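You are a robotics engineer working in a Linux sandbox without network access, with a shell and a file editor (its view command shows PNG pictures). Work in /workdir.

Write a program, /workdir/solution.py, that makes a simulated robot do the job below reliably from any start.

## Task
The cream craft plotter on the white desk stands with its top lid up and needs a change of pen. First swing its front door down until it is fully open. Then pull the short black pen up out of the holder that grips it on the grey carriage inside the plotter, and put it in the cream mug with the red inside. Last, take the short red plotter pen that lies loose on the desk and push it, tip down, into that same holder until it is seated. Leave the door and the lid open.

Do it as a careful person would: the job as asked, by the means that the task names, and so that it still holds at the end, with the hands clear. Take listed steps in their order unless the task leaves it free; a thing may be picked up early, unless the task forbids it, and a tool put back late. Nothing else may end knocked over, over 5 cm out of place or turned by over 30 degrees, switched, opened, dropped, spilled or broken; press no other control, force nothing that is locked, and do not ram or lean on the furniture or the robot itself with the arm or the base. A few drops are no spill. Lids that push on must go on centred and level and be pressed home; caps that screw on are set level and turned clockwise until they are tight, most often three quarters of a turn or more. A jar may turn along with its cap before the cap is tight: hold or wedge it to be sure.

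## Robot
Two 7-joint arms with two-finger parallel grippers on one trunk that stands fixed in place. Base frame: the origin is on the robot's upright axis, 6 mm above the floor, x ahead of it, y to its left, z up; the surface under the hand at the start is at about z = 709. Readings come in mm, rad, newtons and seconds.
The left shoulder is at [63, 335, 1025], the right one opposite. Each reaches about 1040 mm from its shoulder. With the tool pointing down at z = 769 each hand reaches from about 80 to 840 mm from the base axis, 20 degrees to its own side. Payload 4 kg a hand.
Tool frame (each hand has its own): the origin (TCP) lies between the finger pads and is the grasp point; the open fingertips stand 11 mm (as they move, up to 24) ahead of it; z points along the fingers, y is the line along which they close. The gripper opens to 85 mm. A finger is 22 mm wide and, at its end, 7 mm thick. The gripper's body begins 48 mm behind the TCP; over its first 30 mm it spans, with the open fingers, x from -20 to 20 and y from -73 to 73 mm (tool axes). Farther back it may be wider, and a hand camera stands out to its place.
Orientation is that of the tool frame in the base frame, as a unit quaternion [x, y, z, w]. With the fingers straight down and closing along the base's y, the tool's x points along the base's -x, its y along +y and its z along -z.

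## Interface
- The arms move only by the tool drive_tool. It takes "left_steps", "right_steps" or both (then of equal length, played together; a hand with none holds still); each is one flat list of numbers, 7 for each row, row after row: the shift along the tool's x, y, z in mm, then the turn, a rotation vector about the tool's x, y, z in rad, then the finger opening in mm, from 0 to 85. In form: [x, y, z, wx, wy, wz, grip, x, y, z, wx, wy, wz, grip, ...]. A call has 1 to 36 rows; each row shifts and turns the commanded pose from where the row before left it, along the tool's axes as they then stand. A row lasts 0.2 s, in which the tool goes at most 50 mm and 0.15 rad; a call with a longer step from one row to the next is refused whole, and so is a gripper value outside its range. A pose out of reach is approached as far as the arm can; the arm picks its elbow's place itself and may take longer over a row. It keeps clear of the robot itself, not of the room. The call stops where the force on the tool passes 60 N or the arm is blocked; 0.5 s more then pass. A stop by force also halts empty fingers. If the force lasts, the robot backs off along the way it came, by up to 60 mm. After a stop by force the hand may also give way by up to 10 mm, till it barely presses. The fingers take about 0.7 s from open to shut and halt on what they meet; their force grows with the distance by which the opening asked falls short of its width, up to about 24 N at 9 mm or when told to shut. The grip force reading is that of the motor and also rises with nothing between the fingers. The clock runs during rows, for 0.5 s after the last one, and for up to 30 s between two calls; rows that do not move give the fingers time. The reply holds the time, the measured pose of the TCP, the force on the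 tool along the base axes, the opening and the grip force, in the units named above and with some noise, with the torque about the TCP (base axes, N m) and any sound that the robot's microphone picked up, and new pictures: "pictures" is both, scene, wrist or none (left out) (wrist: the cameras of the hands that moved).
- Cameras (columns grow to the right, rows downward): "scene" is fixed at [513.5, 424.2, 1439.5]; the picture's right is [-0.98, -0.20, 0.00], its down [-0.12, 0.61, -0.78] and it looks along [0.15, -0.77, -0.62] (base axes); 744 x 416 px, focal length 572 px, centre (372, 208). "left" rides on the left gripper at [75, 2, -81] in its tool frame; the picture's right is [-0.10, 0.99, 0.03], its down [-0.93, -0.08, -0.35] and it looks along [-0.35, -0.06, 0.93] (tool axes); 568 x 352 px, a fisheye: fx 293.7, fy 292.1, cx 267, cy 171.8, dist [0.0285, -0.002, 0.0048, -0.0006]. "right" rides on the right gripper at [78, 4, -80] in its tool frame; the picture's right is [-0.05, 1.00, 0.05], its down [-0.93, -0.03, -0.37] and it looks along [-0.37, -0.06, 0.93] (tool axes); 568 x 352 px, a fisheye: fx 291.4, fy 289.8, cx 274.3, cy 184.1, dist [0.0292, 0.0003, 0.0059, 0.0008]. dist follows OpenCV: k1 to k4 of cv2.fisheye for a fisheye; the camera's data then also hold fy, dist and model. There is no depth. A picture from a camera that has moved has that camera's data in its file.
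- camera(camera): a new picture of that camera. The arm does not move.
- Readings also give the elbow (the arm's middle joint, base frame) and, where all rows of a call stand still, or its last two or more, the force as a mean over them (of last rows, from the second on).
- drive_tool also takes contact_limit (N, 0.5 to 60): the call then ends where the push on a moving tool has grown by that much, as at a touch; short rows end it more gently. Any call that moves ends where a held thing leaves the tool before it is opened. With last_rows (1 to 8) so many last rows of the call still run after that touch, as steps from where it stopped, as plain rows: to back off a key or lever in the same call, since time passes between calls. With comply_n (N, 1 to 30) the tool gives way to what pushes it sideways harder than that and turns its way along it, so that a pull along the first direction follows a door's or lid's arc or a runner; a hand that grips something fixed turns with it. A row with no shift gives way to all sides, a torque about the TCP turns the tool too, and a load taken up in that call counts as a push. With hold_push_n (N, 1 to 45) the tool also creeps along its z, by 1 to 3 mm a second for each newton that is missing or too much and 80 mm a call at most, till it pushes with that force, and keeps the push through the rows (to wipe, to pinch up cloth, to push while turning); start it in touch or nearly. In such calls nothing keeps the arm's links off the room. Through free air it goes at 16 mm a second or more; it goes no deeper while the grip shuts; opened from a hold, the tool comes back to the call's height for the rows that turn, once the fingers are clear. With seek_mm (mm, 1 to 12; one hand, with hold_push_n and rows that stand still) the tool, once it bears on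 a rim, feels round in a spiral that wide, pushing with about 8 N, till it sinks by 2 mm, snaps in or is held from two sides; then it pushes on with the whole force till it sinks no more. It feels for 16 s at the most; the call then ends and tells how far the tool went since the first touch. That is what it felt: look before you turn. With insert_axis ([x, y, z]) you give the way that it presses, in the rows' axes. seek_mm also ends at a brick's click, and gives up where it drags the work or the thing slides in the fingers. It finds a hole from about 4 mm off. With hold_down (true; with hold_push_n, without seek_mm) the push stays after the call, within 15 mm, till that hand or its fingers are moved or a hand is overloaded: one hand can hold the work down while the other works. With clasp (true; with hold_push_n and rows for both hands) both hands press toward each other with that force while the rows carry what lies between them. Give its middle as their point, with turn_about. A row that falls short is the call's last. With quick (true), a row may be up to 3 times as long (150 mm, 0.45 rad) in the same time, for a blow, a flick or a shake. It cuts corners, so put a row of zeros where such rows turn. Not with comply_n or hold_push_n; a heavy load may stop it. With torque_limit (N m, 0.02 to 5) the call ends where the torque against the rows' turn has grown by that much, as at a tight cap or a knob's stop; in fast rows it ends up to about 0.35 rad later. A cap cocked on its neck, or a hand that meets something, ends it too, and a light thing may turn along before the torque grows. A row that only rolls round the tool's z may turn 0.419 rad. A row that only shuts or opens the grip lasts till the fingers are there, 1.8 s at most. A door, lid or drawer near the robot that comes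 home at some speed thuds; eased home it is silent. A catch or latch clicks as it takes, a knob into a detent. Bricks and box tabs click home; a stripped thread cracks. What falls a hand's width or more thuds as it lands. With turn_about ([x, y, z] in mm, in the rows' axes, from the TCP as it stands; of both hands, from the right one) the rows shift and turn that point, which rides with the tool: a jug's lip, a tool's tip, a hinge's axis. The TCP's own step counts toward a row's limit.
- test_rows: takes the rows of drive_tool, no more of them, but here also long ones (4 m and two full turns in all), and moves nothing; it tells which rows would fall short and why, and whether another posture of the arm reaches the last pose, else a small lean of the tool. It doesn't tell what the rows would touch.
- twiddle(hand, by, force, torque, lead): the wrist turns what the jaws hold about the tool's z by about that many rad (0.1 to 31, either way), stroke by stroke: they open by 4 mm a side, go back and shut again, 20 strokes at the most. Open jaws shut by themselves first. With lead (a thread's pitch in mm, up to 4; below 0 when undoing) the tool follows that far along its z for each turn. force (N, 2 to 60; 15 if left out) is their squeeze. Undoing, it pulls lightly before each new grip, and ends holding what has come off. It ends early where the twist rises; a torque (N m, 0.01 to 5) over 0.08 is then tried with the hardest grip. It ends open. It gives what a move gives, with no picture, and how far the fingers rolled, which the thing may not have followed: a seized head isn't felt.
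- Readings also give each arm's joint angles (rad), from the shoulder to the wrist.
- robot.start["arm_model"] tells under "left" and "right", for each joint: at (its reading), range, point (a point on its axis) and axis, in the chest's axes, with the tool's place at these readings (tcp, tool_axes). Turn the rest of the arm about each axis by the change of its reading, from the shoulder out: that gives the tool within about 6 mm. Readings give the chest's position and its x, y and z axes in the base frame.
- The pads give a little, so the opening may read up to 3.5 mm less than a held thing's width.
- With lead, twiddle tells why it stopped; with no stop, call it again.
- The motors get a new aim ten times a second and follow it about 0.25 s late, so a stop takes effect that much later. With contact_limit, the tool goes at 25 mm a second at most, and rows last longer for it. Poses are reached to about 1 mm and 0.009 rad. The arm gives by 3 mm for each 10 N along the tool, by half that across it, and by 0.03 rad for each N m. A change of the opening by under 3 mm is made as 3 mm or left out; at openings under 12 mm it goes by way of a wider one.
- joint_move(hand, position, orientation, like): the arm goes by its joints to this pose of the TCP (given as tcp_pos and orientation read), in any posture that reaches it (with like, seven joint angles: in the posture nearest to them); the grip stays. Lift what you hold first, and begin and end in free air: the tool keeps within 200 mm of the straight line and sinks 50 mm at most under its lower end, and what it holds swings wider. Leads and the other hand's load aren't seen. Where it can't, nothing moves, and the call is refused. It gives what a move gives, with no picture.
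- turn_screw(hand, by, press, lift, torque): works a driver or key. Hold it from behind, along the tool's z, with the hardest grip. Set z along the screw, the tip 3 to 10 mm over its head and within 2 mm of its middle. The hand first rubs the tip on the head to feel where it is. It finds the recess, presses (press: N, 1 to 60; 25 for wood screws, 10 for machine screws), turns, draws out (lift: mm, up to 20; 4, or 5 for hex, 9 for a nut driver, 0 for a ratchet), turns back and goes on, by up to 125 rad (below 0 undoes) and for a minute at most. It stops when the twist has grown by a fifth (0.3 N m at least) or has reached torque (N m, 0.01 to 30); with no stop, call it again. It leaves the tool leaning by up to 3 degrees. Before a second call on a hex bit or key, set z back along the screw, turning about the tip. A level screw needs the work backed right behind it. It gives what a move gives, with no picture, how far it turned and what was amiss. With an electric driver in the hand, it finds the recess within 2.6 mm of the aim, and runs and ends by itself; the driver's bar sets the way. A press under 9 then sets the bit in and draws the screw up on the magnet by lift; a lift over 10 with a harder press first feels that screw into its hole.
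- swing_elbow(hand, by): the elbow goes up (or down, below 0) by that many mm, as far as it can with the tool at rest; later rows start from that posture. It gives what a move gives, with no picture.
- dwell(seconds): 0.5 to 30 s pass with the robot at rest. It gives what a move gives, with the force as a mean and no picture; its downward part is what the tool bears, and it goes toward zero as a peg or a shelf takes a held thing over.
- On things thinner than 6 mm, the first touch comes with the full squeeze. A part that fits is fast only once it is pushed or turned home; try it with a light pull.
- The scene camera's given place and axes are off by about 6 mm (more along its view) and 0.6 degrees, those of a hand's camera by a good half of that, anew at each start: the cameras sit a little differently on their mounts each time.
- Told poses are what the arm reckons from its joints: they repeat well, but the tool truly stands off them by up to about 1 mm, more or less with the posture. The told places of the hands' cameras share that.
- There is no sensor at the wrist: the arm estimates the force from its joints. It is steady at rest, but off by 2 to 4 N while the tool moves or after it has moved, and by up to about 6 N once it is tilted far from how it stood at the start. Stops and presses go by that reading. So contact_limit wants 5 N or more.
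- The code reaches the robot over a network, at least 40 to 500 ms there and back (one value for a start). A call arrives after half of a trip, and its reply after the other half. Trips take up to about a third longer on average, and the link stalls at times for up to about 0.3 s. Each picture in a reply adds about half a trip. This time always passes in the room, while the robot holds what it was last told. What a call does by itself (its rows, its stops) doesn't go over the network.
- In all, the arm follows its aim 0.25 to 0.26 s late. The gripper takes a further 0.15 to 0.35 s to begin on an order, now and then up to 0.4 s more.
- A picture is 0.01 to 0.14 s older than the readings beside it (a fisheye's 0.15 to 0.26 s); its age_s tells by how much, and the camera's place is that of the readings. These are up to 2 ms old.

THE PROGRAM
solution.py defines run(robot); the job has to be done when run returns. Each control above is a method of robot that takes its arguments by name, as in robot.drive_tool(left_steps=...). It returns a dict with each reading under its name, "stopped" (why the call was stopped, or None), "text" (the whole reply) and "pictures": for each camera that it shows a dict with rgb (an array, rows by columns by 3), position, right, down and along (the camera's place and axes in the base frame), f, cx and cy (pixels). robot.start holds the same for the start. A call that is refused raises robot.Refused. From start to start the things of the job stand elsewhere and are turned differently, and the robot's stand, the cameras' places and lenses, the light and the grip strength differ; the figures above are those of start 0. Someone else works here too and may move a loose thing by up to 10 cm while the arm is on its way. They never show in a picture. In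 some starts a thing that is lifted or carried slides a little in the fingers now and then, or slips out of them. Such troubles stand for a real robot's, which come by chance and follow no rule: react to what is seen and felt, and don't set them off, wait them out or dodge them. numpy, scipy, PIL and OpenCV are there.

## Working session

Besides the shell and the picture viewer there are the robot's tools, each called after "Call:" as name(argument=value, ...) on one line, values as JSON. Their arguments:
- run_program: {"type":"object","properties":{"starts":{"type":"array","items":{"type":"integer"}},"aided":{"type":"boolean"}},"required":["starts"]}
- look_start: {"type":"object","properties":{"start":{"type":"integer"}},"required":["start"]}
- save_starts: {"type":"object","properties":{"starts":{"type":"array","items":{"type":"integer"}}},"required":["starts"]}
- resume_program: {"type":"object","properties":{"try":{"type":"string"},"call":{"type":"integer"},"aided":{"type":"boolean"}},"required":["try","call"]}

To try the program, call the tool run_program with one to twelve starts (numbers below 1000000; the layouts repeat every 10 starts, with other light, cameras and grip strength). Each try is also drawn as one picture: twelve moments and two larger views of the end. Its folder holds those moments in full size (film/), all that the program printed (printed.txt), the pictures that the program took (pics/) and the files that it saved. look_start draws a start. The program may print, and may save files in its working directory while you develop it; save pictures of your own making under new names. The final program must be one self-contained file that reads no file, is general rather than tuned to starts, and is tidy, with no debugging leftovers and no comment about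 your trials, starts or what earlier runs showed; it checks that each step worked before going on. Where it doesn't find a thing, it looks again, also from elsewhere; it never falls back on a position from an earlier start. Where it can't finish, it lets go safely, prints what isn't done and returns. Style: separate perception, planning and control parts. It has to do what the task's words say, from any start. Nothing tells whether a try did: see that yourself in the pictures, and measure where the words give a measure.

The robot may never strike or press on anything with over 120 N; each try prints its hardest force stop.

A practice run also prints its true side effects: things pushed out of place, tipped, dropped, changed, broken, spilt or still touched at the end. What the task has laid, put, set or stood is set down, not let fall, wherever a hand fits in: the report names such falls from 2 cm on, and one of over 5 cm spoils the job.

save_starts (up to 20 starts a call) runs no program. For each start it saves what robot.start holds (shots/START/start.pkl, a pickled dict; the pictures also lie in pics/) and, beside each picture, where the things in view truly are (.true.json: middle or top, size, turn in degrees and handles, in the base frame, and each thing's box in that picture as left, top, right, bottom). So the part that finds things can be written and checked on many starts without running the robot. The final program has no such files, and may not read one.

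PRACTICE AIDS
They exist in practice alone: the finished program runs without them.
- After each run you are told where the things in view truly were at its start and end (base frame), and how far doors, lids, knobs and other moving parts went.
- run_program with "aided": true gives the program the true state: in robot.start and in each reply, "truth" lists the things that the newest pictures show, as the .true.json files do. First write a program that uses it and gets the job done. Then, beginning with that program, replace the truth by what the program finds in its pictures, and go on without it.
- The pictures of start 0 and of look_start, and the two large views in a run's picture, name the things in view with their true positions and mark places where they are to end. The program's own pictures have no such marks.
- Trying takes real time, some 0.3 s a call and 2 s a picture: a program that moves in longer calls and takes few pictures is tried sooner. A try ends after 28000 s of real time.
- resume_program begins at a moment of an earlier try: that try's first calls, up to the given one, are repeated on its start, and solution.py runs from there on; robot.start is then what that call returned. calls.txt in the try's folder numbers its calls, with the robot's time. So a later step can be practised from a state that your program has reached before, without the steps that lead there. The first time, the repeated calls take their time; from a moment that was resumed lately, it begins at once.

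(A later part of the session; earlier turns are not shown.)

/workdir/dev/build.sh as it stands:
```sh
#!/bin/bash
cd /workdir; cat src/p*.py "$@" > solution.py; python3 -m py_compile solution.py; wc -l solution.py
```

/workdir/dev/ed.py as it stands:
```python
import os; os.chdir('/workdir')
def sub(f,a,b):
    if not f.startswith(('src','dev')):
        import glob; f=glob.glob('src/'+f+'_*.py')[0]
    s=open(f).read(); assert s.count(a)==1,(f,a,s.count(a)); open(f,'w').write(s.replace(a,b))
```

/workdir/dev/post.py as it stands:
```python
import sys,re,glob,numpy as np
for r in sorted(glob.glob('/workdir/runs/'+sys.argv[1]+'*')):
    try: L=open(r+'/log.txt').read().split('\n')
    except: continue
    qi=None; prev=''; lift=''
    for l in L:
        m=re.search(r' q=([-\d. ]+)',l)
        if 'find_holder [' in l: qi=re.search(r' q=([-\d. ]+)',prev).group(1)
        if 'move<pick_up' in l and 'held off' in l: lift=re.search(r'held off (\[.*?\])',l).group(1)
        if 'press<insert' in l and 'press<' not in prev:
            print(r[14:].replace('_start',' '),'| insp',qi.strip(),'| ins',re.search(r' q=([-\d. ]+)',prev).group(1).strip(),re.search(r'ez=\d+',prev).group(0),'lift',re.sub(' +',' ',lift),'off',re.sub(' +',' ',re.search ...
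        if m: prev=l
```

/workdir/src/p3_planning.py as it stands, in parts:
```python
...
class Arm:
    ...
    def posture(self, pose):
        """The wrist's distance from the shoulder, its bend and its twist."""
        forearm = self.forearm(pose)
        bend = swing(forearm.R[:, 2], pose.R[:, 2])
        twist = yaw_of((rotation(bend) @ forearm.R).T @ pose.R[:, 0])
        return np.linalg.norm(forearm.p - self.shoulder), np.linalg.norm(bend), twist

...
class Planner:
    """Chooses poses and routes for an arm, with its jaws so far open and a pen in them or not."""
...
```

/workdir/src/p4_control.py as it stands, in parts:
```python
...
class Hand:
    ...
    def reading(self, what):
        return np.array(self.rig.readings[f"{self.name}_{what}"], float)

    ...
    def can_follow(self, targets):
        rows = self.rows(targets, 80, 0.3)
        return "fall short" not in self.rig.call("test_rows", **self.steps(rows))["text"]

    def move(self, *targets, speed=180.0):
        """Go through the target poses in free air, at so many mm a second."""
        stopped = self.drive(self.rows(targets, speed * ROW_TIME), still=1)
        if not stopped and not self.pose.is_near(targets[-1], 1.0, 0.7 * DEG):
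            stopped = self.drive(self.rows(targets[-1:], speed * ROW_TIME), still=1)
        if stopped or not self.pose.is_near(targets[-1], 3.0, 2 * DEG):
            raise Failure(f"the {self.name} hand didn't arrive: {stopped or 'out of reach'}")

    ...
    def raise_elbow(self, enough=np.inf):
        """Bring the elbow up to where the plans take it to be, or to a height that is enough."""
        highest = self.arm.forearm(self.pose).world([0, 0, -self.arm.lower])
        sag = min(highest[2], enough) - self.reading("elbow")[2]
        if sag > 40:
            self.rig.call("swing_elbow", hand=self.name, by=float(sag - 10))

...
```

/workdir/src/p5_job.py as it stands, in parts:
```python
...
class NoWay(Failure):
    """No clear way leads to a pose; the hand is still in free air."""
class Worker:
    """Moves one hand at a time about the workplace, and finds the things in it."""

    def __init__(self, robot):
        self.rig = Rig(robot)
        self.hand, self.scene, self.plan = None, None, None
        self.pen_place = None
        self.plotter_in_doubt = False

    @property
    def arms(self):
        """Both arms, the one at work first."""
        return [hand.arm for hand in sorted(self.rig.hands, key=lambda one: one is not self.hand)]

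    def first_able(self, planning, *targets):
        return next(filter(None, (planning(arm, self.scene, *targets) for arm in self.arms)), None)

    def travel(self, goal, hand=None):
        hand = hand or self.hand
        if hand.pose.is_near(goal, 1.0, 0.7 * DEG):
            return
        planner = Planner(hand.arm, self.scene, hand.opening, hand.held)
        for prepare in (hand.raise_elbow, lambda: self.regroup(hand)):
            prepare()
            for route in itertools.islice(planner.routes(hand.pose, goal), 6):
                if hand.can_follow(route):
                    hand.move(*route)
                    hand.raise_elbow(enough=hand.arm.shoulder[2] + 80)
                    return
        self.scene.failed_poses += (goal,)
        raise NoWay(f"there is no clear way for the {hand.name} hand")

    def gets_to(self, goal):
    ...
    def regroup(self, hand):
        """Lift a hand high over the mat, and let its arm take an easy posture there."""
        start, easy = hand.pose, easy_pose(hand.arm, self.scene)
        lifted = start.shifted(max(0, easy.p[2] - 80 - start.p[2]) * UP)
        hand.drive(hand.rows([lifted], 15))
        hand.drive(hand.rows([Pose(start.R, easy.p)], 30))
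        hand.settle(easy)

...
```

```bash
cd /workdir && for r in runs/02[1235]_start*; do grep " [lr] .* q=" $r/log.txt | sed -e 's/ F=.* q=/ q= /' -e 's/!!.*//' | awk -v r=$r '{for(i=1;i<=NF;i++) if($i=="q=") k=i; h=$3; f=($(k+2)<-0.05); if(f!=F[h]){print substr(r,6), P[h]; print "     ->", $0} F[h]=f; P[h]=$0}' | sed 's/  */ /g'; done | cut -c1-150
```

```text
021_start12 #5 t=8 r unwind<locate_mat<survey p=[ 442.9 -123.3 1052.1] q= 1.2 0.4 1.1 1.5 -0.4 1.4 0.4
 -> #7 t=11 r move<travel<use p=[-835.1 -216.4 394.3] q= 1.2 -0.3 1.1 1.7 0.3 1.6 -0.1
021_start12 #87 t=133 l move<travel<inspect_holder p=[ -46. -116.5 94.7] q= 0.8 1.5 0.7 1.0 -1.9 -0.7 0.8
 -> #90 t=140 l move<travel<use p=[-268. 444.3 400.5] q= 1.2 -0.4 1.1 1.7 -2.8 -1.6 3.0
021_start12 #8 t=12 r move<travel<use p=[-834.7 -216.3 391.6] q= 1.2 -0.3 1.1 1.7 0.3 1.6 -0.1
 -> #93 t=149 r move<travel<calibrate p=[-205.9 9.2 225. ] q= 0.8 0.9 0.2 1.0 -0.3 0.9 0.2
021_start12 #128 t=206 r set_jaws<locate_pen<pick_up p=[-287.3 31.9 165.3] q= 0.9 0.7 0.3 1.6 -0.6 0.3 0.6
 -> #131 t=215 r move<travel<use p=[-841.2 -212.4 401.7] q= 0.6 -0.1 0.9 1.7 0.1 1.6 0.2
021_start12 #180 t=276 l regroup<travel<inspect_holder p=[-240. 20.8 279.2] q= 3.0 -0.7 2.1 2.2 -0.9 -1.3 0.8
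 -> #181 t=285 l settle<regroup<travel p=[-239.9 20.6 279.6] q= -0.0 0.4 -0.5 1.7 0.5 0.5 -0.4
021_start12 #213 t=340 l move<travel<inspect_holder p=[ -47.1 -116.6 93.7] q= 0.5 1.4 -0.2 1.0 2.0 1.2 -2.4
 -> #216 t=346 l move<travel<withdraw p=[-270.6 441.7 403.4] q= -1.0 -0.1 -0.5 1.6 -0.0 1.6 0.4
021_start4 #5 t=8 r unwind<locate_mat<survey p=[ 410.1 -207.5 1118.2] q= 1.0 0.2 0.8 1.5 -0.1 1.5 0.1
 -> #7 t=11 r move<travel<use p=[-543.6 -536.5 418.2] q= 0.8 -0.2 1.0 1.7 0.2 1.6 0.2
021_start4 #164 t=295 l move<travel<inspect_holder p=[ -49.3 -107.9 84.5] q= 0.5 1.3 -0.0 1.3 -0.4 -0.9 0.2
 -> #167 t=302 l move<travel<withdraw p=[-587.1 332.5 422.4] q= 0.1 -0.1 0.5 1.7 0.0 1.6 0.3
021_start5 #5 t=7 r unwind<locate_mat<survey p=[ 437.7 -138.8 1098.1] q= 1.2 0.4 1.2 1.4 -0.4 1.6 0.4
 -> #7 t=10 r move<travel<use p=[-619. -550.3 404.4] q= 1.2 -0.4 1.1 1.7 0.3 1.6 -0.1
021_start5 #203 t=309 l move<travel<inspect_holder p=[-47.6 -96.8 79.2] q= 0.4 1.3 0.0 1.3 -0.4 -0.9 0.2
 -> #206 t=315 l move<travel<withdraw p=[-560.6 319.9 415.8] q= 0.3 -0.1 0.6 1.7 0.0 1.6 0.3
021_start6 #5 t=7 r unwind<locate_mat<survey p=[ 445.7 -116.5 1048.9] q= 1.2 0.5 1.1 1.5 -0.4 1.4 0.4
 -> #7 t=10 r move<travel<use p=[-846.5 -112.3 416.7] q= 1.2 -0.3 1.2 1.7 0.3 1.6 -0.0
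021_start6 #86 t=123 l move<travel<inspect_holder p=[-36. -96.7 101.9] q= 0.4 1.4 -0.2 1.0 2.2 1.1 -2.4
 -> #89 t=130 l move<travel<use p=[-247.6 513.2 421. ] q= -1.1 -0.1 -0.6 1.7 -0.0 1.5 0.5
021_start6 #8 t=11 r move<travel<use p=[-846. -111.4 416.8] q= 1.2 -0.3 1.1 1.7 0.3 1.6 -0.1
 -> #92 t=138 r move<travel<calibrate p=[-191.3 32.5 228.2] q= 0.7 0.9 0.2 0.9 -0.4 0.9 0.4
021_start6 #127 t=192 r set_jaws<locate_pen<pick_up p=[-271. 4.6 170.1] q= 0.6 0.8 0.0 1.5 0.0 0.3 -0.0
 -> #130 t=200 r move<travel<use p=[-840.3 -121.9 425.8] q= -0.1 -0.1 0.2 1.6 0.0 1.6 0.4
021_start6 #90 t=131 l move<travel<use p=[-245.3 513.1 422.8] q= -1.1 -0.1 -0.7 1.6 -0.0 1.6 0.4
 -> #133 t=207 l move<travel<pick_up p=[-227.9 -21.4 141.6] q= 0.2 1.2 -0.9 0.6 0.9 1.5 1.8
022_start30 #5 t=8 r unwind<locate_mat<survey p=[ 382.3 -255.8 1120.4] q= 0.1 0.0 -0.1 1.6 0.0 1.5 0.1
 -> #7 t=10 r move<travel<use p=[-482.6 -456.1 430. ] q= -0.2 -0.1 0.2 1.7 0.0 1.6 0.3
022_start30 #60 t=91 l move<travel<inspect_holder p=[ -44.5 -112.2 99. ] q= 0.7 1.3 -0.0 1.3 -0.6 -0.9 0.3
 -> #63 t=98 l move<travel<use p=[-553.7 412.4 416.3] q= 0.7 -0.1 1.0 1.7 0.1 1.5 0.2
022_start30 #8 t=12 r move<travel<use p=[-481.4 -454.9 428.6] q= -0.2 -0.1 0.2 1.7 0.0 1.6 0.4
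 -> #66 t=104 r move<travel<calibrate p=[-157.2 22.5 229.2] q= 0.6 0.8 0.0 1.1 0.4 0.9 -0.9
022_start30 #183 t=303 r raise_elbow<travel<withdraw p=[ -31.4 -108.8 110.7] q= 1.2 1.6 1.2 1.5 -1.2 -0.2 -0.4 
 -> #185 t=308 r move<travel<withdraw p=[-475.3 -456.6 416.5] q= 1.3 -0.5 1.1 1.7 0.4 1.7 -0.2
022_start31 #5 t=8 r unwind<locate_mat<survey p=[ 494.3 -224.6 1005.3] q= 0.7 0.4 0.6 1.6 -0.3 1.3 0.2
 -> #7 t=11 r move<travel<use p=[-443.3 -523.8 452.5] q= 0.5 -0.1 0.8 1.7 0.1 1.6 0.3
022_start31 #98 t=153 l move<travel<locate_pen p=[-352.5 -318.1 175.4] q= 0.8 0.8 -0.2 1.6 -0.4 0.2 0.8
 -> #101 t=162 l move<travel<use p=[-500.6 346.2 446.3] q= 0.1 -0.1 0.4 1.7 0.0 1.6 0.3
022_start31 #8 t=12 r move<travel<use p=[-443.2 -523.2 451.3] q= 0.5 -0.1 0.8 1.7 0.1 1.6 0.3
 -> #104 t=168 r move<travel<calibrate p=[-189.3 40.4 228. ] q= 1.0 0.9 0.5 1.1 -0.0 0.9 -0.8
022_start31 #181 t=290 r move<travel<inspect_holder p=[-40.5 -95.9 91.9] q= 0.9 1.4 0.4 1.4 1.8 0.9 -2.9
 -> #184 t=297 r move<travel<withdraw p=[-437.7 -522.5 445.2] q= 0.2 -0.1 0.5 1.7 0.0 1.6 0.3
022_start32 #5 t=8 r unwind<locate_mat<survey p=[ 443.4 -120.8 1064.5] q= 1.2 0.5 1.2 1.5 -0.4 1.5 0.4
 -> #7 t=11 r move<travel<use p=[-833.8 -216.1 398.8] q= 1.2 -0.3 1.1 1.7 0.3 1.6 -0.1
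022_start32 #8 t=12 r move<travel<use p=[-832.5 -216. 397.7] q= 1.2 -0.3 1.1 1.7 0.3 1.6 -0.1
 -> #142 t=219 r move<travel<calibrate p=[-213.8 11.1 223.8] q= 0.8 0.8 0.2 1.0 -0.3 0.8 0.2
022_start32 #180 t=278 r set_jaws<locate_pen<pick_up p=[-293.3 31.5 162.7] q= 0.9 0.7 0.3 1.6 -0.7 0.3 0.6
 -> #183 t=286 r move<travel<use p=[-838.9 -219.8 403.1] q= 0.6 -0.1 0.9 1.7 0.1 1.6 0.2
022_start32 #479 t=792 l settle<regroup<recover p=[-239.8 19. 280.8] q= -0.0 0.4 -0.5 1.7 0.5 0.5 -0.4
 -> #481 t=796 l move<travel<withdraw p=[-270.3 440.6 402.7] q= -0.8 -0.1 -0.4 1.6 -0.0 1.6 0.4
022_start33 #5 t=8 r unwind<locate_mat<survey p=[ 488.6 -240.2 1036.9] q= 0.8 0.4 0.9 1.5 -0.3 1.4 0.3
 -> #7 t=11 r move<travel<use p=[-499.4 -508.6 416.3] q= 0.9 -0.2 1.0 1.7 0.2 1.6 0.2
022_start33 #105 t=168 l move<travel<locate_pen p=[-382.2 -310.2 166.4] q= 0.7 0.7 -0.3 1.6 -0.1 0.3 0.5
 -> #108 t=178 l move<travel<use p=[-455.7 348.4 405.5] q= -0.1 -0.1 0.3 1.7 0.0 1.6 0.3
022_start33 #7 t=11 r move<travel<use p=[-499.4 -508.6 416.3] q= 0.9 -0.2 1.0 1.7 0.2 1.6 0.2
 -> #111 t=184 r move<travel<calibrate p=[-182.3 -4.3 224. ] q= 1.1 0.8 0.7 1.2 -0.2 0.9 -0.6
022_start33 #187 t=309 r move<travel<inspect_holder p=[ -36.8 -117.8 97.4] q= 0.9 1.3 0.2 1.3 1.9 1.0 -2.7
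 -> #190 t=316 r move<travel<withdraw p=[-489.3 -521.6 408. ] q= -0.0 -0.1 0.3 1.6 0.0 1.6 0.3
022_start34 #5 t=6 r unwind<locate_mat<survey p=[ 474.8 -262.1 1046.1] q= 0.9 0.4 1.0 1.6 -0.3 1.4 0.3
 -> #7 t=9 r move<travel<use p=[-553.8 -531.9 422.5] q= 0.9 -0.2 1.1 1.7 0.2 1.6 0.1
022_start34 #165 t=242 l move<travel<inspect_holder p=[ -12.4 -105. 71.3] q= 0.7 1.4 0.4 1.1 -0.4 -0.5 -0.1
 -> #168 t=248 l move<travel<withdraw p=[-589.2 333.1 420.8] q= -0.3 -0.1 0.1 1.7 0.0 1.5 0.4
022_start35 #5 t=6 r unwind<locate_mat<survey p=[ 443.3 -121.7 1042.4] q= 1.2 0.5 1.1 1.5 -0.4 1.4 0.4
 -> #7 t=9 r move<travel<use p=[-621.9 -548.7 415.1] q= 1.2 -0.3 1.1 1.7 0.3 1.6 -0.1
022_start35 #197 t=283 l move<travel<inspect_holder p=[ -7.2 -104.7 80. ] q= 0.2 1.4 -0.3 1.1 0.0 -0.8 0.3
 -> #200 t=289 l move<travel<withdraw p=[-558.9 323.4 414.4] q= -0.6 -0.1 -0.2 1.6 -0.0 1.5 0.4
022_start36 #30 t=38 l move<travel<locate_mug p=[-268.4 -211. 204.5] q= 0.5 1.1 -0.4 0.9 1.2 0.7 -1.2
 -> #33 t=44 l move<travel<use p=[-244.9 511.9 421.3] q= -1.2 -0.1 -0.7 1.6 -0.0 1.6 0.5
022_start36 #33 t=44 l move<travel<use p=[-244.9 511.9 421.3] q= -1.2 -0.1 -0.7 1.6 -0.0 1.6 0.5
 -> #34 t=45 l move<travel<use p=[-242. 511.2 422.3] q= -1.2 -0.0 -0.7 1.6 -0.0 1.6 0.4
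022_start36 #34 t=45 l move<travel<use p=[-242. 511.2 422.3] q= -1.2 -0.0 -0.7 1.6 -0.0 1.6 0.4
 -> #54 t=72 l set_jaws<pry_door<open_door p=[-242. 511.3 422.4] q= -1.2 -0.1 -0.7 1.6 -0.0 1.6 0.4
022_start36 #54 t=72 l set_jaws<pry_door<open_door p=[-242. 511.3 422.4] q= -1.2 -0.1 -0.7 1.6 -0.0 1.6 0.4
 -> #56 t=79 l move<travel<pry_door p=[ -6.2 168.1 184.8] q= -0.1 0.9 -0.6 1.3 1.3 1.2 0.4
022_start36 #121 t=185 l move<travel<inspect_holder p=[-43.2 -99.5 85.6] q= 0.4 1.5 -0.2 0.9 2.1 1.1 -2.4
 -> #124 t=191 l move<travel<use p=[-244.5 511. 421.3] q= -1.0 -0.1 -0.5 1.6 -0.0 1.6 0.4
022_start36 #124 t=191 l move<travel<use p=[-244.5 511. 421.3] q= -1.0 -0.1 -0.5 1.6 -0.0 1.6 0.4
 -> #125 t=192 l move<travel<use p=[-242.3 511.3 421.7] q= -1.0 -0.0 -0.6 1.6 -0.0 1.6 0.4
022_start36 #225 t=348 l move<travel<inspect_holder p=[-44.1 -98.7 84.6] q= 0.4 1.5 -0.3 0.9 2.2 1.1 -2.3
 -> #228 t=354 l move<travel<withdraw p=[-243.5 510.8 421.1] q= -1.5 -0.1 -1.0 1.6 -0.1 1.6 0.5
022_start37 #5 t=7 r unwind<locate_mat<survey p=[ 518.5 -161.1 1026.4] q= 0.8 0.5 0.8 1.4 -0.4 1.4 0.2
 -> #7 t=10 r move<travel<use p=[-547.2 -562.3 421.4] q= 0.8 -0.2 1.0 1.7 0.2 1.6 0.2
022_start37 #345 t=540 l settle<regroup<recover p=[-234.8 18.3 279.7] q= -0.2 0.3 -0.6 2.0 0.6 0.4 -0.5
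 -> #347 t=543 l move<travel<withdraw p=[-454.1 296.9 423.7] q= -1.0 -0.1 -0.6 1.7 -0.0 1.5 0.5
022_start38 #102 t=135 l move<travel<locate_pen p=[-370.3 -335.5 176.7] q= 1.0 0.8 0.2 1.5 -0.5 0.3 0.4
 -> #105 t=145 l move<travel<use p=[-466.6 336.4 425. ] q= 0.6 -0.1 0.9 1.7 0.1 1.6 0.3
022_start38 #209 t=292 r settle<regroup<recover p=[-234. 20.5 280.1] q= 0.5 0.7 -0.4 1.3 0.5 0.6 -0.3
 -> #211 t=297 r move<travel<use p=[-576. -529.7 423.1] q= -0.5 -0.1 -0.1 1.6 -0.0 1.6 0.4
022_start38 #106 t=146 l move<travel<use p=[-468.5 335.7 422.7] q= 0.6 -0.1 0.9 1.7 0.1 1.6 0.2
 -> #213 t=301 l move<travel<locate_plotter p=[-103.9 -5.5 218.5] q= 1.1 1.0 1.0 1.9 -0.0 -0.3 -0.9
022_start38 #242 t=343 l move<travel<inspect_holder p=[ -33.7 -115.1 110. ] q= 0.7 1.3 0.2 1.5 -0.6 -0.9 0.0
 -> #245 t=348 l move<travel<withdraw p=[-472. 334.8 421.5] q= 0.9 -0.2 1.0 1.7 0.2 1.6 0.1
022_start39 #5 t=7 r unwind<locate_mat<survey p=[ 408.5 -211. 1143.1] q= 0.9 0.1 0.7 1.4 -0.1 1.6 0.1
 -> #7 t=9 r move<travel<use p=[-473.2 -567.5 390.5] q= 0.7 -0.2 0.9 1.7 0.1 1.6 0.2
022_start39 #97 t=132 l move<travel<locate_pen p=[-382.9 -299.9 169.4] q= 1.0 0.6 0.2 1.8 -0.7 0.2 0.6
 -> #100 t=141 l move<travel<use p=[-524.7 303.5 400.5] q= 0.7 -0.2 1.0 1.7 0.1 1.6 0.2
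022_start39 #7 t=9 r move<travel<use p=[-473.2 -567.5 390.5] q= 0.7 -0.2 0.9 1.7 0.1 1.6 0.2
 -> #103 t=147 r move<travel<calibrate p=[-168.6 2.6 226.8] q= 1.0 1.0 0.6 0.8 -0.2 1.1 -0.7
022_start39 #188 t=261 r raise_elbow<travel<withdraw p=[ -32.1 -117. 108.7] q= 1.0 1.4 0.5 1.1 1.4 0.8 -2.4
 -> #190 t=266 r move<travel<withdraw p=[-496.8 -570. 402.3] q= -0.1 -0.1 0.3 1.7 0.0 1.5 0.4
023_start30 #5 t=8 r unwind<locate_mat<survey p=[ 382.4 -255.9 1120.4] q= 0.1 0.0 -0.1 1.6 0.0 1.5 0.0
 -> #7 t=10 r move<cruise<travel p=[-481.4 -456.4 428.6] q= -0.2 -0.1 0.2 1.7 0.0 1.6 0.4
023_start30 #69 t=104 l move<cruise<travel p=[-221.5 69.3 211.3] q= 0.6 0.6 0.0 2.0 -0.5 -0.4 0.2
 -> #70 t=107 l move<cruise<travel p=[-556.7 406.8 421.7] q= 0.8 -0.2 1.0 1.7 0.2 1.6 0.1
023_start30 #7 t=10 r move<cruise<travel p=[-481.4 -456.4 428.6] q= -0.2 -0.1 0.2 1.7 0.0 1.6 0.4
 -> #73 t=113 r move<cruise<travel p=[-158.9 24.2 230.6] q= 0.6 0.8 0.0 1.1 0.4 0.9 -0.9
023_start30 #208 t=322 r move<cruise<travel p=[-170.9 -217.7 209.2] q= 0.7 0.6 0.3 2.0 2.1 0.5 -2.6
 -> #209 t=327 r move<cruise<travel p=[-475.5 -455.5 420.2] q= -0.1 -0.1 0.2 1.7 0.0 1.5 0.3
023_start32 
 -> #4 t=4 l unwind<locate_mat<survey p=[ 298.2 455. 1142.7] q= 1.1 -0.4 1.0 1.7 0.3 1.7 -0.5
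023_start32 #5 t=7 r unwind<locate_mat<survey p=[ 374. 38.8 1056.1] q= 1.4 0.5 0.9 1.3 -0.4 1.5 0.3
 -> #7 t=11 r move<cruise<travel p=[-828.4 -670.6 400.6] q= 1.3 -0.4 1.2 1.7 0.3 1.6 -0.1
023_start32 #11 t=16 l move<cruise<travel p=[-167.9 26.8 233.5] q= 1.3 -0.3 1.5 2.2 0.7 0.7 -0.9
 -> #14 t=18 l move<cruise<travel p=[-187.7 -63.2 286.6] q= 1.2 0.2 0.9 2.2 1.0 0.9 -2.1
023_start32 #16 t=20 l regroup<travel<calibrate p=[-187.9 -63.5 286.7] q= 1.2 0.2 0.9 2.2 1.0 0.9 -2.1
 -> #17 t=21 l regroup<travel<calibrate p=[-240.3 20. 279.6] q= 1.3 -0.1 0.8 2.5 1.1 1.1 -2.3
023_start32 #42 t=72 l move<cruise<travel p=[-137.7 -91.2 281.8] q= -2.5 -0.1 -2.4 2.3 1.4 0.4 -1.7
 -> #43 t=76 l move<cruise<travel p=[-182.2 -116.2 298.4] q= -1.8 0.8 -1.8 2.2 0.7 0.5 0.1
023_start32 #52 t=89 l regroup<recover p=[-275.7 -259.6 222.1] q= 0.0 0.4 -0.7 2.2 -1.8 -0.9 1.0
 -> #53 t=93 l regroup<recover p=[-242.8 20. 279.7] q= -0.5 -0.4 0.0 2.5 -3.1 -0.3 3.0
023_start32 #62 t=117 l move<cruise<travel p=[-100.4 -25.1 339.6] q= -2.5 -0.1 -2.3 2.3 1.6 0.6 -2.1
 -> #63 t=118 l move<cruise<travel p=[-91.6 23.8 340.1] q= -2.5 0.1 -2.0 2.3 2.0 0.1 -1.9
023_start32 #69 t=128 l regroup<recover p=[-224.9 28. 277.7] q= -2.7 0.6 -1.7 2.5 2.2 -0.3 -1.2 
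 -> #70 t=137 l settle<regroup<recover p=[-240.9 19.1 280.5] q= -0.7 -0.3 -0.1 2.5 -0.2 0.4 0.2
023_start32 #78 t=150 l move<cruise<travel p=[-100. -25.9 340.1] q= -2.5 -0.1 -2.3 2.3 1.6 0.6 -2.1
 -> #79 t=152 l move<cruise<travel p=[-91.5 23.3 339.8] q= -2.6 0.1 -2.0 2.3 2.0 0.1 -1.9
023_start32 #84 t=162 l regroup<recover p=[-223.7 28.1 278.3] q= -2.7 0.4 -1.6 2.5 2.0 -0.5 -1.0 
 -> #85 t=171 l settle<regroup<recover p=[-240.5 18.8 280. ] q= -0.7 -0.3 -0.1 2.5 -0.2 0.4 0.3
023_start32 #94 t=185 l move<cruise<travel p=[-100.7 -25.4 339.6] q= -2.5 -0.1 -2.4 2.3 1.6 0.6 -2.1
 -> #95 t=186 l move<cruise<travel p=[-91.4 23.3 340. ] q= -2.5 0.2 -2.0 2.3 2.0 0.2 -1.9
023_start32 #100 t=196 l regroup<recover p=[-226.4 28.2 277.7] q= -2.7 0.6 -1.7 2.5 2.2 -0.3 -1.2 
 -> #101 t=204 l settle<regroup<recover p=[-240.3 19.4 280.8] q= -0.7 -0.3 -0.1 2.5 -0.2 0.4 0.2
023_start32 #109 t=217 l move<cruise<travel p=[-100.2 -25.8 339.9] q= -2.5 -0.1 -2.4 2.3 1.5 0.6 -2.1
 -> #110 t=218 l move<cruise<travel p=[-91.3 23.6 339.9] q= -2.6 0.1 -2.0 2.3 2.0 0.1 -1.9
023_start32 #115 t=228 l regroup<recover p=[-225.1 27.1 278.7] q= -2.7 0.3 -1.5 2.5 2.0 -0.7 -0.8 
 -> #116 t=237 l settle<regroup<recover p=[-240.6 18.6 280.1] q= -0.7 -0.3 -0.1 2.5 -0.2 0.4 0.3
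023_start32 #124 t=250 l move<cruise<travel p=[-99.7 -25.5 340.4] q= -2.5 -0.1 -2.3 2.3 1.6 0.6 -2.1
 -> #125 t=252 l move<cruise<travel p=[-91.8 23.3 339.3] q= -2.6 0.1 -2.1 2.3 2.0 0.1 -1.9
023_start32 #131 t=262 l regroup<recover p=[-224. 29. 277.4] q= -2.7 0.5 -1.6 2.5 2.1 -0.4 -1.0 
 -> #132 t=272 l settle<regroup<recover p=[-240.4 19.9 280.3] q= -0.7 -0.3 -0.1 2.5 -0.2 0.4 0.3
023_start32 #142 t=287 l move<cruise<travel p=[-99.7 -25.6 340.2] q= -2.5 -0.1 -2.3 2.3 1.5 0.6 -2.1
 -> #143 t=289 l move<cruise<travel p=[-91.6 22.8 340.3] q= -2.5 0.2 -2.0 2.3 2.0 0.2 -1.9
023_start32 #148 t=298 l regroup<recover p=[-225.3 29. 278.5] q= -2.7 0.3 -1.5 2.5 2.0 -0.7 -0.8 
 -> #149 t=308 l settle<regroup<recover p=[-240.2 19.3 280. ] q= -0.7 -0.3 -0.1 2.5 -0.2 0.4 0.3
023_start32 #158 t=322 l move<cruise<travel p=[-99.7 -25.3 340. ] q= -2.5 -0.1 -2.4 2.3 1.5 0.6 -2.1
 -> #159 t=324 l move<cruise<travel p=[-91.2 24.2 340. ] q= -2.5 0.2 -2.0 2.3 2.0 0.2 -1.9
023_start32 #165 t=334 l regroup<recover p=[-224.2 28.6 279.1] q= -2.7 0.4 -1.6 2.5 2.0 -0.5 -0.9 
 -> #166 t=342 l settle<regroup<recover p=[-240.7 19.9 280.2] q= -0.7 -0.3 -0.1 2.5 -0.2 0.4 0.3
023_start37 #5 t=7 r unwind<locate_mat<survey p=[ 518.3 -161.7 1026.1] q= 0.8 0.5 0.8 1.4 -0.4 1.4 0.2
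 -> #7 t=10 r move<cruise<travel p=[-546.1 -563.3 422.8] q= 0.8 -0.2 1.0 1.7 0.2 1.6 0.2
023_start37 #109 t=146 l move<cruise<travel p=[-400.7 -301.8 165.4] q= 0.9 0.6 0.1 1.8 -1.1 0.2 1.2
 -> #112 t=156 l move<cruise<travel p=[-451.9 298.8 421.7] q= 0.9 -0.2 1.0 1.7 0.2 1.6 0.1
023_start37 #8 t=11 r move<cruise<travel p=[-545.8 -561.2 421.7] q= 0.8 -0.2 1.0 1.7 0.2 1.6 0.2
 -> #115 t=162 r move<cruise<travel p=[-201.3 -3.2 230.6] q= 1.1 0.9 0.6 1.0 -0.2 0.9 -0.6
023_start37 #206 t=292 r move<cruise<travel p=[-236.1 -295.4 229.9] q= 0.6 0.5 0.0 2.1 1.8 0.5 -2.3
 -> #207 t=296 r move<cruise<travel p=[-541.4 -566.2 422.7] q= -0.3 -0.1 0.1 1.7 0.0 1.6 0.4
023_start38 #110 t=146 l move<cruise<travel p=[-370.1 -335.4 176.2] q= 1.1 0.8 0.3 1.5 -0.6 0.3 0.5
 -> #113 t=156 l move<cruise<travel p=[-470.2 336.6 419.1] q= 0.8 -0.2 1.0 1.7 0.1 1.6 0.2
023_start38 #209 t=285 r move<cruise<travel p=[-305.2 -270.1 255.9] q= 0.9 0.4 0.3 2.2 1.9 0.4 -2.5
 -> #210 t=289 r move<cruise<travel p=[-576.4 -527.1 421.8] q= 1.3 -0.4 1.1 1.7 0.4 1.7 -0.1
025_start32 #5 t=8 r unwind<locate_mat<survey p=[ 443.5 -121. 1064.9] q= 1.2 0.5 1.2 1.5 -0.4 1.5 0.4
 -> #7 t=11 r move<travel<use p=[-835.2 -216.9 396.6] q= 1.2 -0.3 1.2 1.7 0.3 1.6 -0.0
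025_start32 #101 t=153 l move<travel<gets_to p=[ -41.9 -108.6 92.6] q= 0.8 1.4 0.6 1.0 -1.9 -0.7 0.7
 -> #104 t=160 l move<travel<use p=[-272.7 440.8 400.9] q= 1.2 -0.4 1.1 1.7 -2.8 -1.6 3.0
025_start32 #7 t=11 r move<travel<use p=[-835.2 -216.9 396.6] q= 1.2 -0.3 1.2 1.7 0.3 1.6 -0.0
 -> #107 t=168 r move<travel<gets_to p=[-212.4 8.8 223.7] q= 0.8 0.8 0.2 1.0 -0.3 0.8 0.2
025_start32 #144 t=226 r set_jaws<locate_pen<pick_up p=[-292.5 31.7 163.6] q= 0.9 0.7 0.3 1.6 -0.7 0.3 0.6
 -> #147 t=235 r move<travel<use p=[-838.3 -221.1 402.5] q= 0.7 -0.1 0.9 1.7 0.1 1.6 0.2
025_start32 #187 t=298 l regroup<recover p=[-238.9 20.4 280.3] q= 3.0 -1.1 1.5 0.9 -1.9 -1.9 1.0
 -> #188 t=309 l settle<regroup<recover p=[-240.3 19.8 280.2] q= -0.0 0.4 -0.5 1.7 0.5 0.5 -0.4
025_start41 #5 t=8 r unwind<locate_mat<survey p=[ 483.1 -249.4 1038.4] q= 0.9 0.4 1.1 1.5 -0.4 1.4 0.4
 -> #7 t=11 r move<travel<use p=[-450.7 -522.2 449.7] q= 1.0 -0.3 1.1 1.7 0.2 1.6 0.1
025_start41 #93 t=150 l move<travel<gets_to p=[-365.3 -293.5 165.9] q= 0.7 0.7 -0.3 1.7 -0.5 0.2 0.9
 -> #96 t=160 l move<travel<use p=[-500.1 345.5 443.7] q= 0.2 -0.1 0.5 1.7 0.0 1.6 0.3
025_start41 #8 t=12 r move<travel<use p=[-450.7 -520.8 448.4] q= 1.0 -0.3 1.1 1.7 0.2 1.6 0.1
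 -> #99 t=166 r move<travel<gets_to p=[-184.8 9.7 230. ] q= 1.2 0.9 0.8 1.2 -0.3 0.9 -0.6
025_start41 #176 t=284 r move<travel<gets_to p=[ -48.4 -114.7 95.2] q= 1.0 1.4 0.4 1.4 1.9 0.9 -2.9
 -> #179 t=292 r move<travel<withdraw p=[-437.3 -524.4 444.3] q= 0.2 -0.1 0.5 1.7 0.0 1.5 0.3
025_start42 #5 t=8 r unwind<locate_mat<survey p=[ 440.4 -133.2 1113.5] q= 1.2 0.4 1.1 1.3 -0.4 1.6 0.3
 -> #7 t=11 r move<travel<use p=[-837.8 -213.8 404.4] q= 1.2 -0.3 1.1 1.7 0.3 1.6 -0.1
025_start42 #94 t=141 l raise_elbow<travel<use p=[ 1.8 -106. 88.3] q= 0.6 1.3 0.4 1.3 -0.8 -0.8 0.1
 -> #96 t=147 l move<travel<use p=[-271.4 442. 401.6] q= 1.1 -0.3 1.1 1.7 0.3 1.6 -0.0
025_start42 #7 t=11 r move<travel<use p=[-837.8 -213.8 404.4] q= 1.2 -0.3 1.1 1.7 0.3 1.6 -0.1
 -> #98 t=154 r move<travel<gets_to p=[-193.9 0.2 232. ] q= 0.7 0.9 0.2 0.9 -0.3 0.9 0.2
025_start42 #133 t=211 r set_jaws<locate_pen<pick_up p=[-278.4 24.9 174.1] q= 0.8 0.7 0.2 1.5 -0.4 0.3 0.4
 -> #136 t=220 r move<travel<use p=[-839.4 -216.8 402.1] q= 0.4 -0.1 0.7 1.7 0.1 1.6 0.3
025_start42 #208 t=315 l regroup<travel<pinch_home p=[-238.7 18.5 279.4] q= 3.1 -0.8 2.0 1.9 1.8 1.4 -2.1
 -> #209 t=324 l settle<regroup<travel p=[-239.5 19. 279.5] q= -0.0 0.4 -0.5 1.7 0.5 0.5 -0.4
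025_start46 #5 t=7 r unwind<locate_mat<survey p=[ 435.9 -146.2 1122.5] q= 1.2 0.4 1.2 1.3 -0.4 1.6 0.4
 -> #7 t=10 r move<travel<use p=[-851.7 -117.3 421.3] q= 1.2 -0.4 1.1 1.7 0.3 1.6 -0.1
025_start46 #8 t=10 r move<travel<use p=[-850.3 -117.9 422.5] q= 1.2 -0.3 1.1 1.7 0.3 1.6 -0.1
 -> #80 t=121 r move<travel<gets_to p=[-199.8 -5.3 226.5] q= 0.6 0.9 0.3 0.9 -0.4 0.9 0.4
025_start46 #93 t=134 r move<travel<look_into_mug p=[-263.3 -261.5 182.9] q= 0.3 1.0 0.3 0.9 -0.4 0.8 0.2
 -> #96 t=138 r move<travel<use p=[-842.6 -123.8 423.9] q= 0.1 -0.1 0.5 1.7 0.0 1.6 0.3
025_start46 #106 t=150 l move<travel<gets_to p=[ -40.1 -103.7 89.6] q= 0.4 1.5 -0.3 0.9 2.2 1.1 -2.4
 -> #109 t=156 l move<travel<use p=[-243.5 509.4 425.6] q= -1.4 -0.1 -0.9 1.6 -0.0 1.6 0.5
025_start46 #97 t=139 r move<travel<use p=[-841.3 -124.9 422.9] q= 0.1 -0.1 0.5 1.7 0.0 1.6 0.3
 -> #112 t=161 r move<travel<gets_to p=[-415.3 -335.4 170.7] q= 0.1 0.8 0.2 1.4 -0.5 0.3 0.5
025_start46 #139 t=203 r set_jaws<locate_pen<pick_up p=[-282.9 -22.8 168.8] q= 0.6 0.7 0.1 1.5 -0.4 0.3 0.4
 -> #142 t=212 r move<travel<use p=[-842.7 -127.1 423.5] q= 0.3 -0.1 0.6 1.7 0.0 1.6 0.3
025_start46 #110 t=157 l move<travel<use p=[-245. 510.5 423.5] q= -1.4 -0.1 -0.9 1.6 -0.0 1.6 0.5
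 -> #145 t=218 l move<travel<pick_up p=[-230.4 -18.4 139.8] q= 0.2 1.3 -1.0 0.6 1.0 1.5 1.7
025_start49 #97 t=140 l move<travel<gets_to p=[-374.1 -304.7 170.1] q= 0.8 0.6 -0.1 1.7 -0.4 0.2 0.6
 -> #100 t=150 l move<travel<use p=[-525.2 304. 401.9] q= 0.2 -0.1 0.5 1.7 0.0 1.6 0.3
025_start49 #186 t=279 r move<travel<gets_to p=[ -30.7 -107.2 104.8] q= 0.8 1.3 0.1 1.1 1.9 1.0 -2.6
 -> #189 t=285 r move<travel<withdraw p=[-491.3 -569.5 404.5] q= -0.3 -0.1 0.1 1.6 0.0 1.6 0.4
025_start52 #145 t=259 r set_jaws<locate_pen<pick_up p=[-254.3 39.8 179.6] q= 0.7 0.7 0.0 1.4 -0.1 0.4 0.1
 -> #148 t=268 r move<travel<use p=[-840.4 -215.2 399.6] q= 0.1 -0.1 0.4 1.7 0.0 1.6 0.3
```

```bash
cd /workdir && cat > /tmp/e.py <<'E'
exec(open('/workdir/dev/ed.py').read())
sub('p5','''        planner = Planner(hand.arm, self.scene, hand.opening, hand.held)
        for prepare in (hand.raise_elbow, lambda: self.regroup(hand)):
            prepare()
            for route in itertools.islice(planner.routes(hand.pose, goal), 6):
                if hand.can_follow(route):
                    hand.move(*route)
                    hand.raise_elbow(enough=hand.arm.shoulder[2] + 80)
                    return
        self.scene.failed_poses += (goal,)
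        raise NoWay(f"there is no clear way for the {hand.name} hand")
''','''        hand.raise_elbow()
        if not self.take_route(hand, goal) or hand.shoulder_is_reversed:
            self.regroup(hand)
            if not self.take_route(hand, goal):
                self.scene.failed_poses += (goal,)
                raise NoWay(f"there is no clear way for the {hand.name} hand")
        hand.raise_elbow(enough=hand.arm.shoulder[2] + 80)
''')
sub('p5','''    def travel(self, goal, hand=None):
''','''    def take_route(self, hand, goal):
        """Go by the shortest clear route that the arm can follow; tell whether there was one."""
        routes = Planner(hand.arm, self.scene, hand.opening, hand.held).routes(hand.pose, goal)
        route = next(filter(hand.can_follow, itertools.islice(routes, 6)), None)
        if route:
            hand.move(*route)
        return route is not None

    def travel(self, goal, hand=None):
        """Bring a hand to a goal in free air, with its arm in a good posture."""
''')
sub('p4','''    @property
    def pen(self):''','''    @property
    def shoulder_is_reversed(self):
        """Whether the first joint has swung round, so that the arm works over backward."""
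        return abs(self.reading("joint angles")[0]) > 2.3

    @property
    def pen(self):''')
E
python3 /tmp/e.py && dev/build.sh dev/hooks.py
```

```text
1990 solution.py
```

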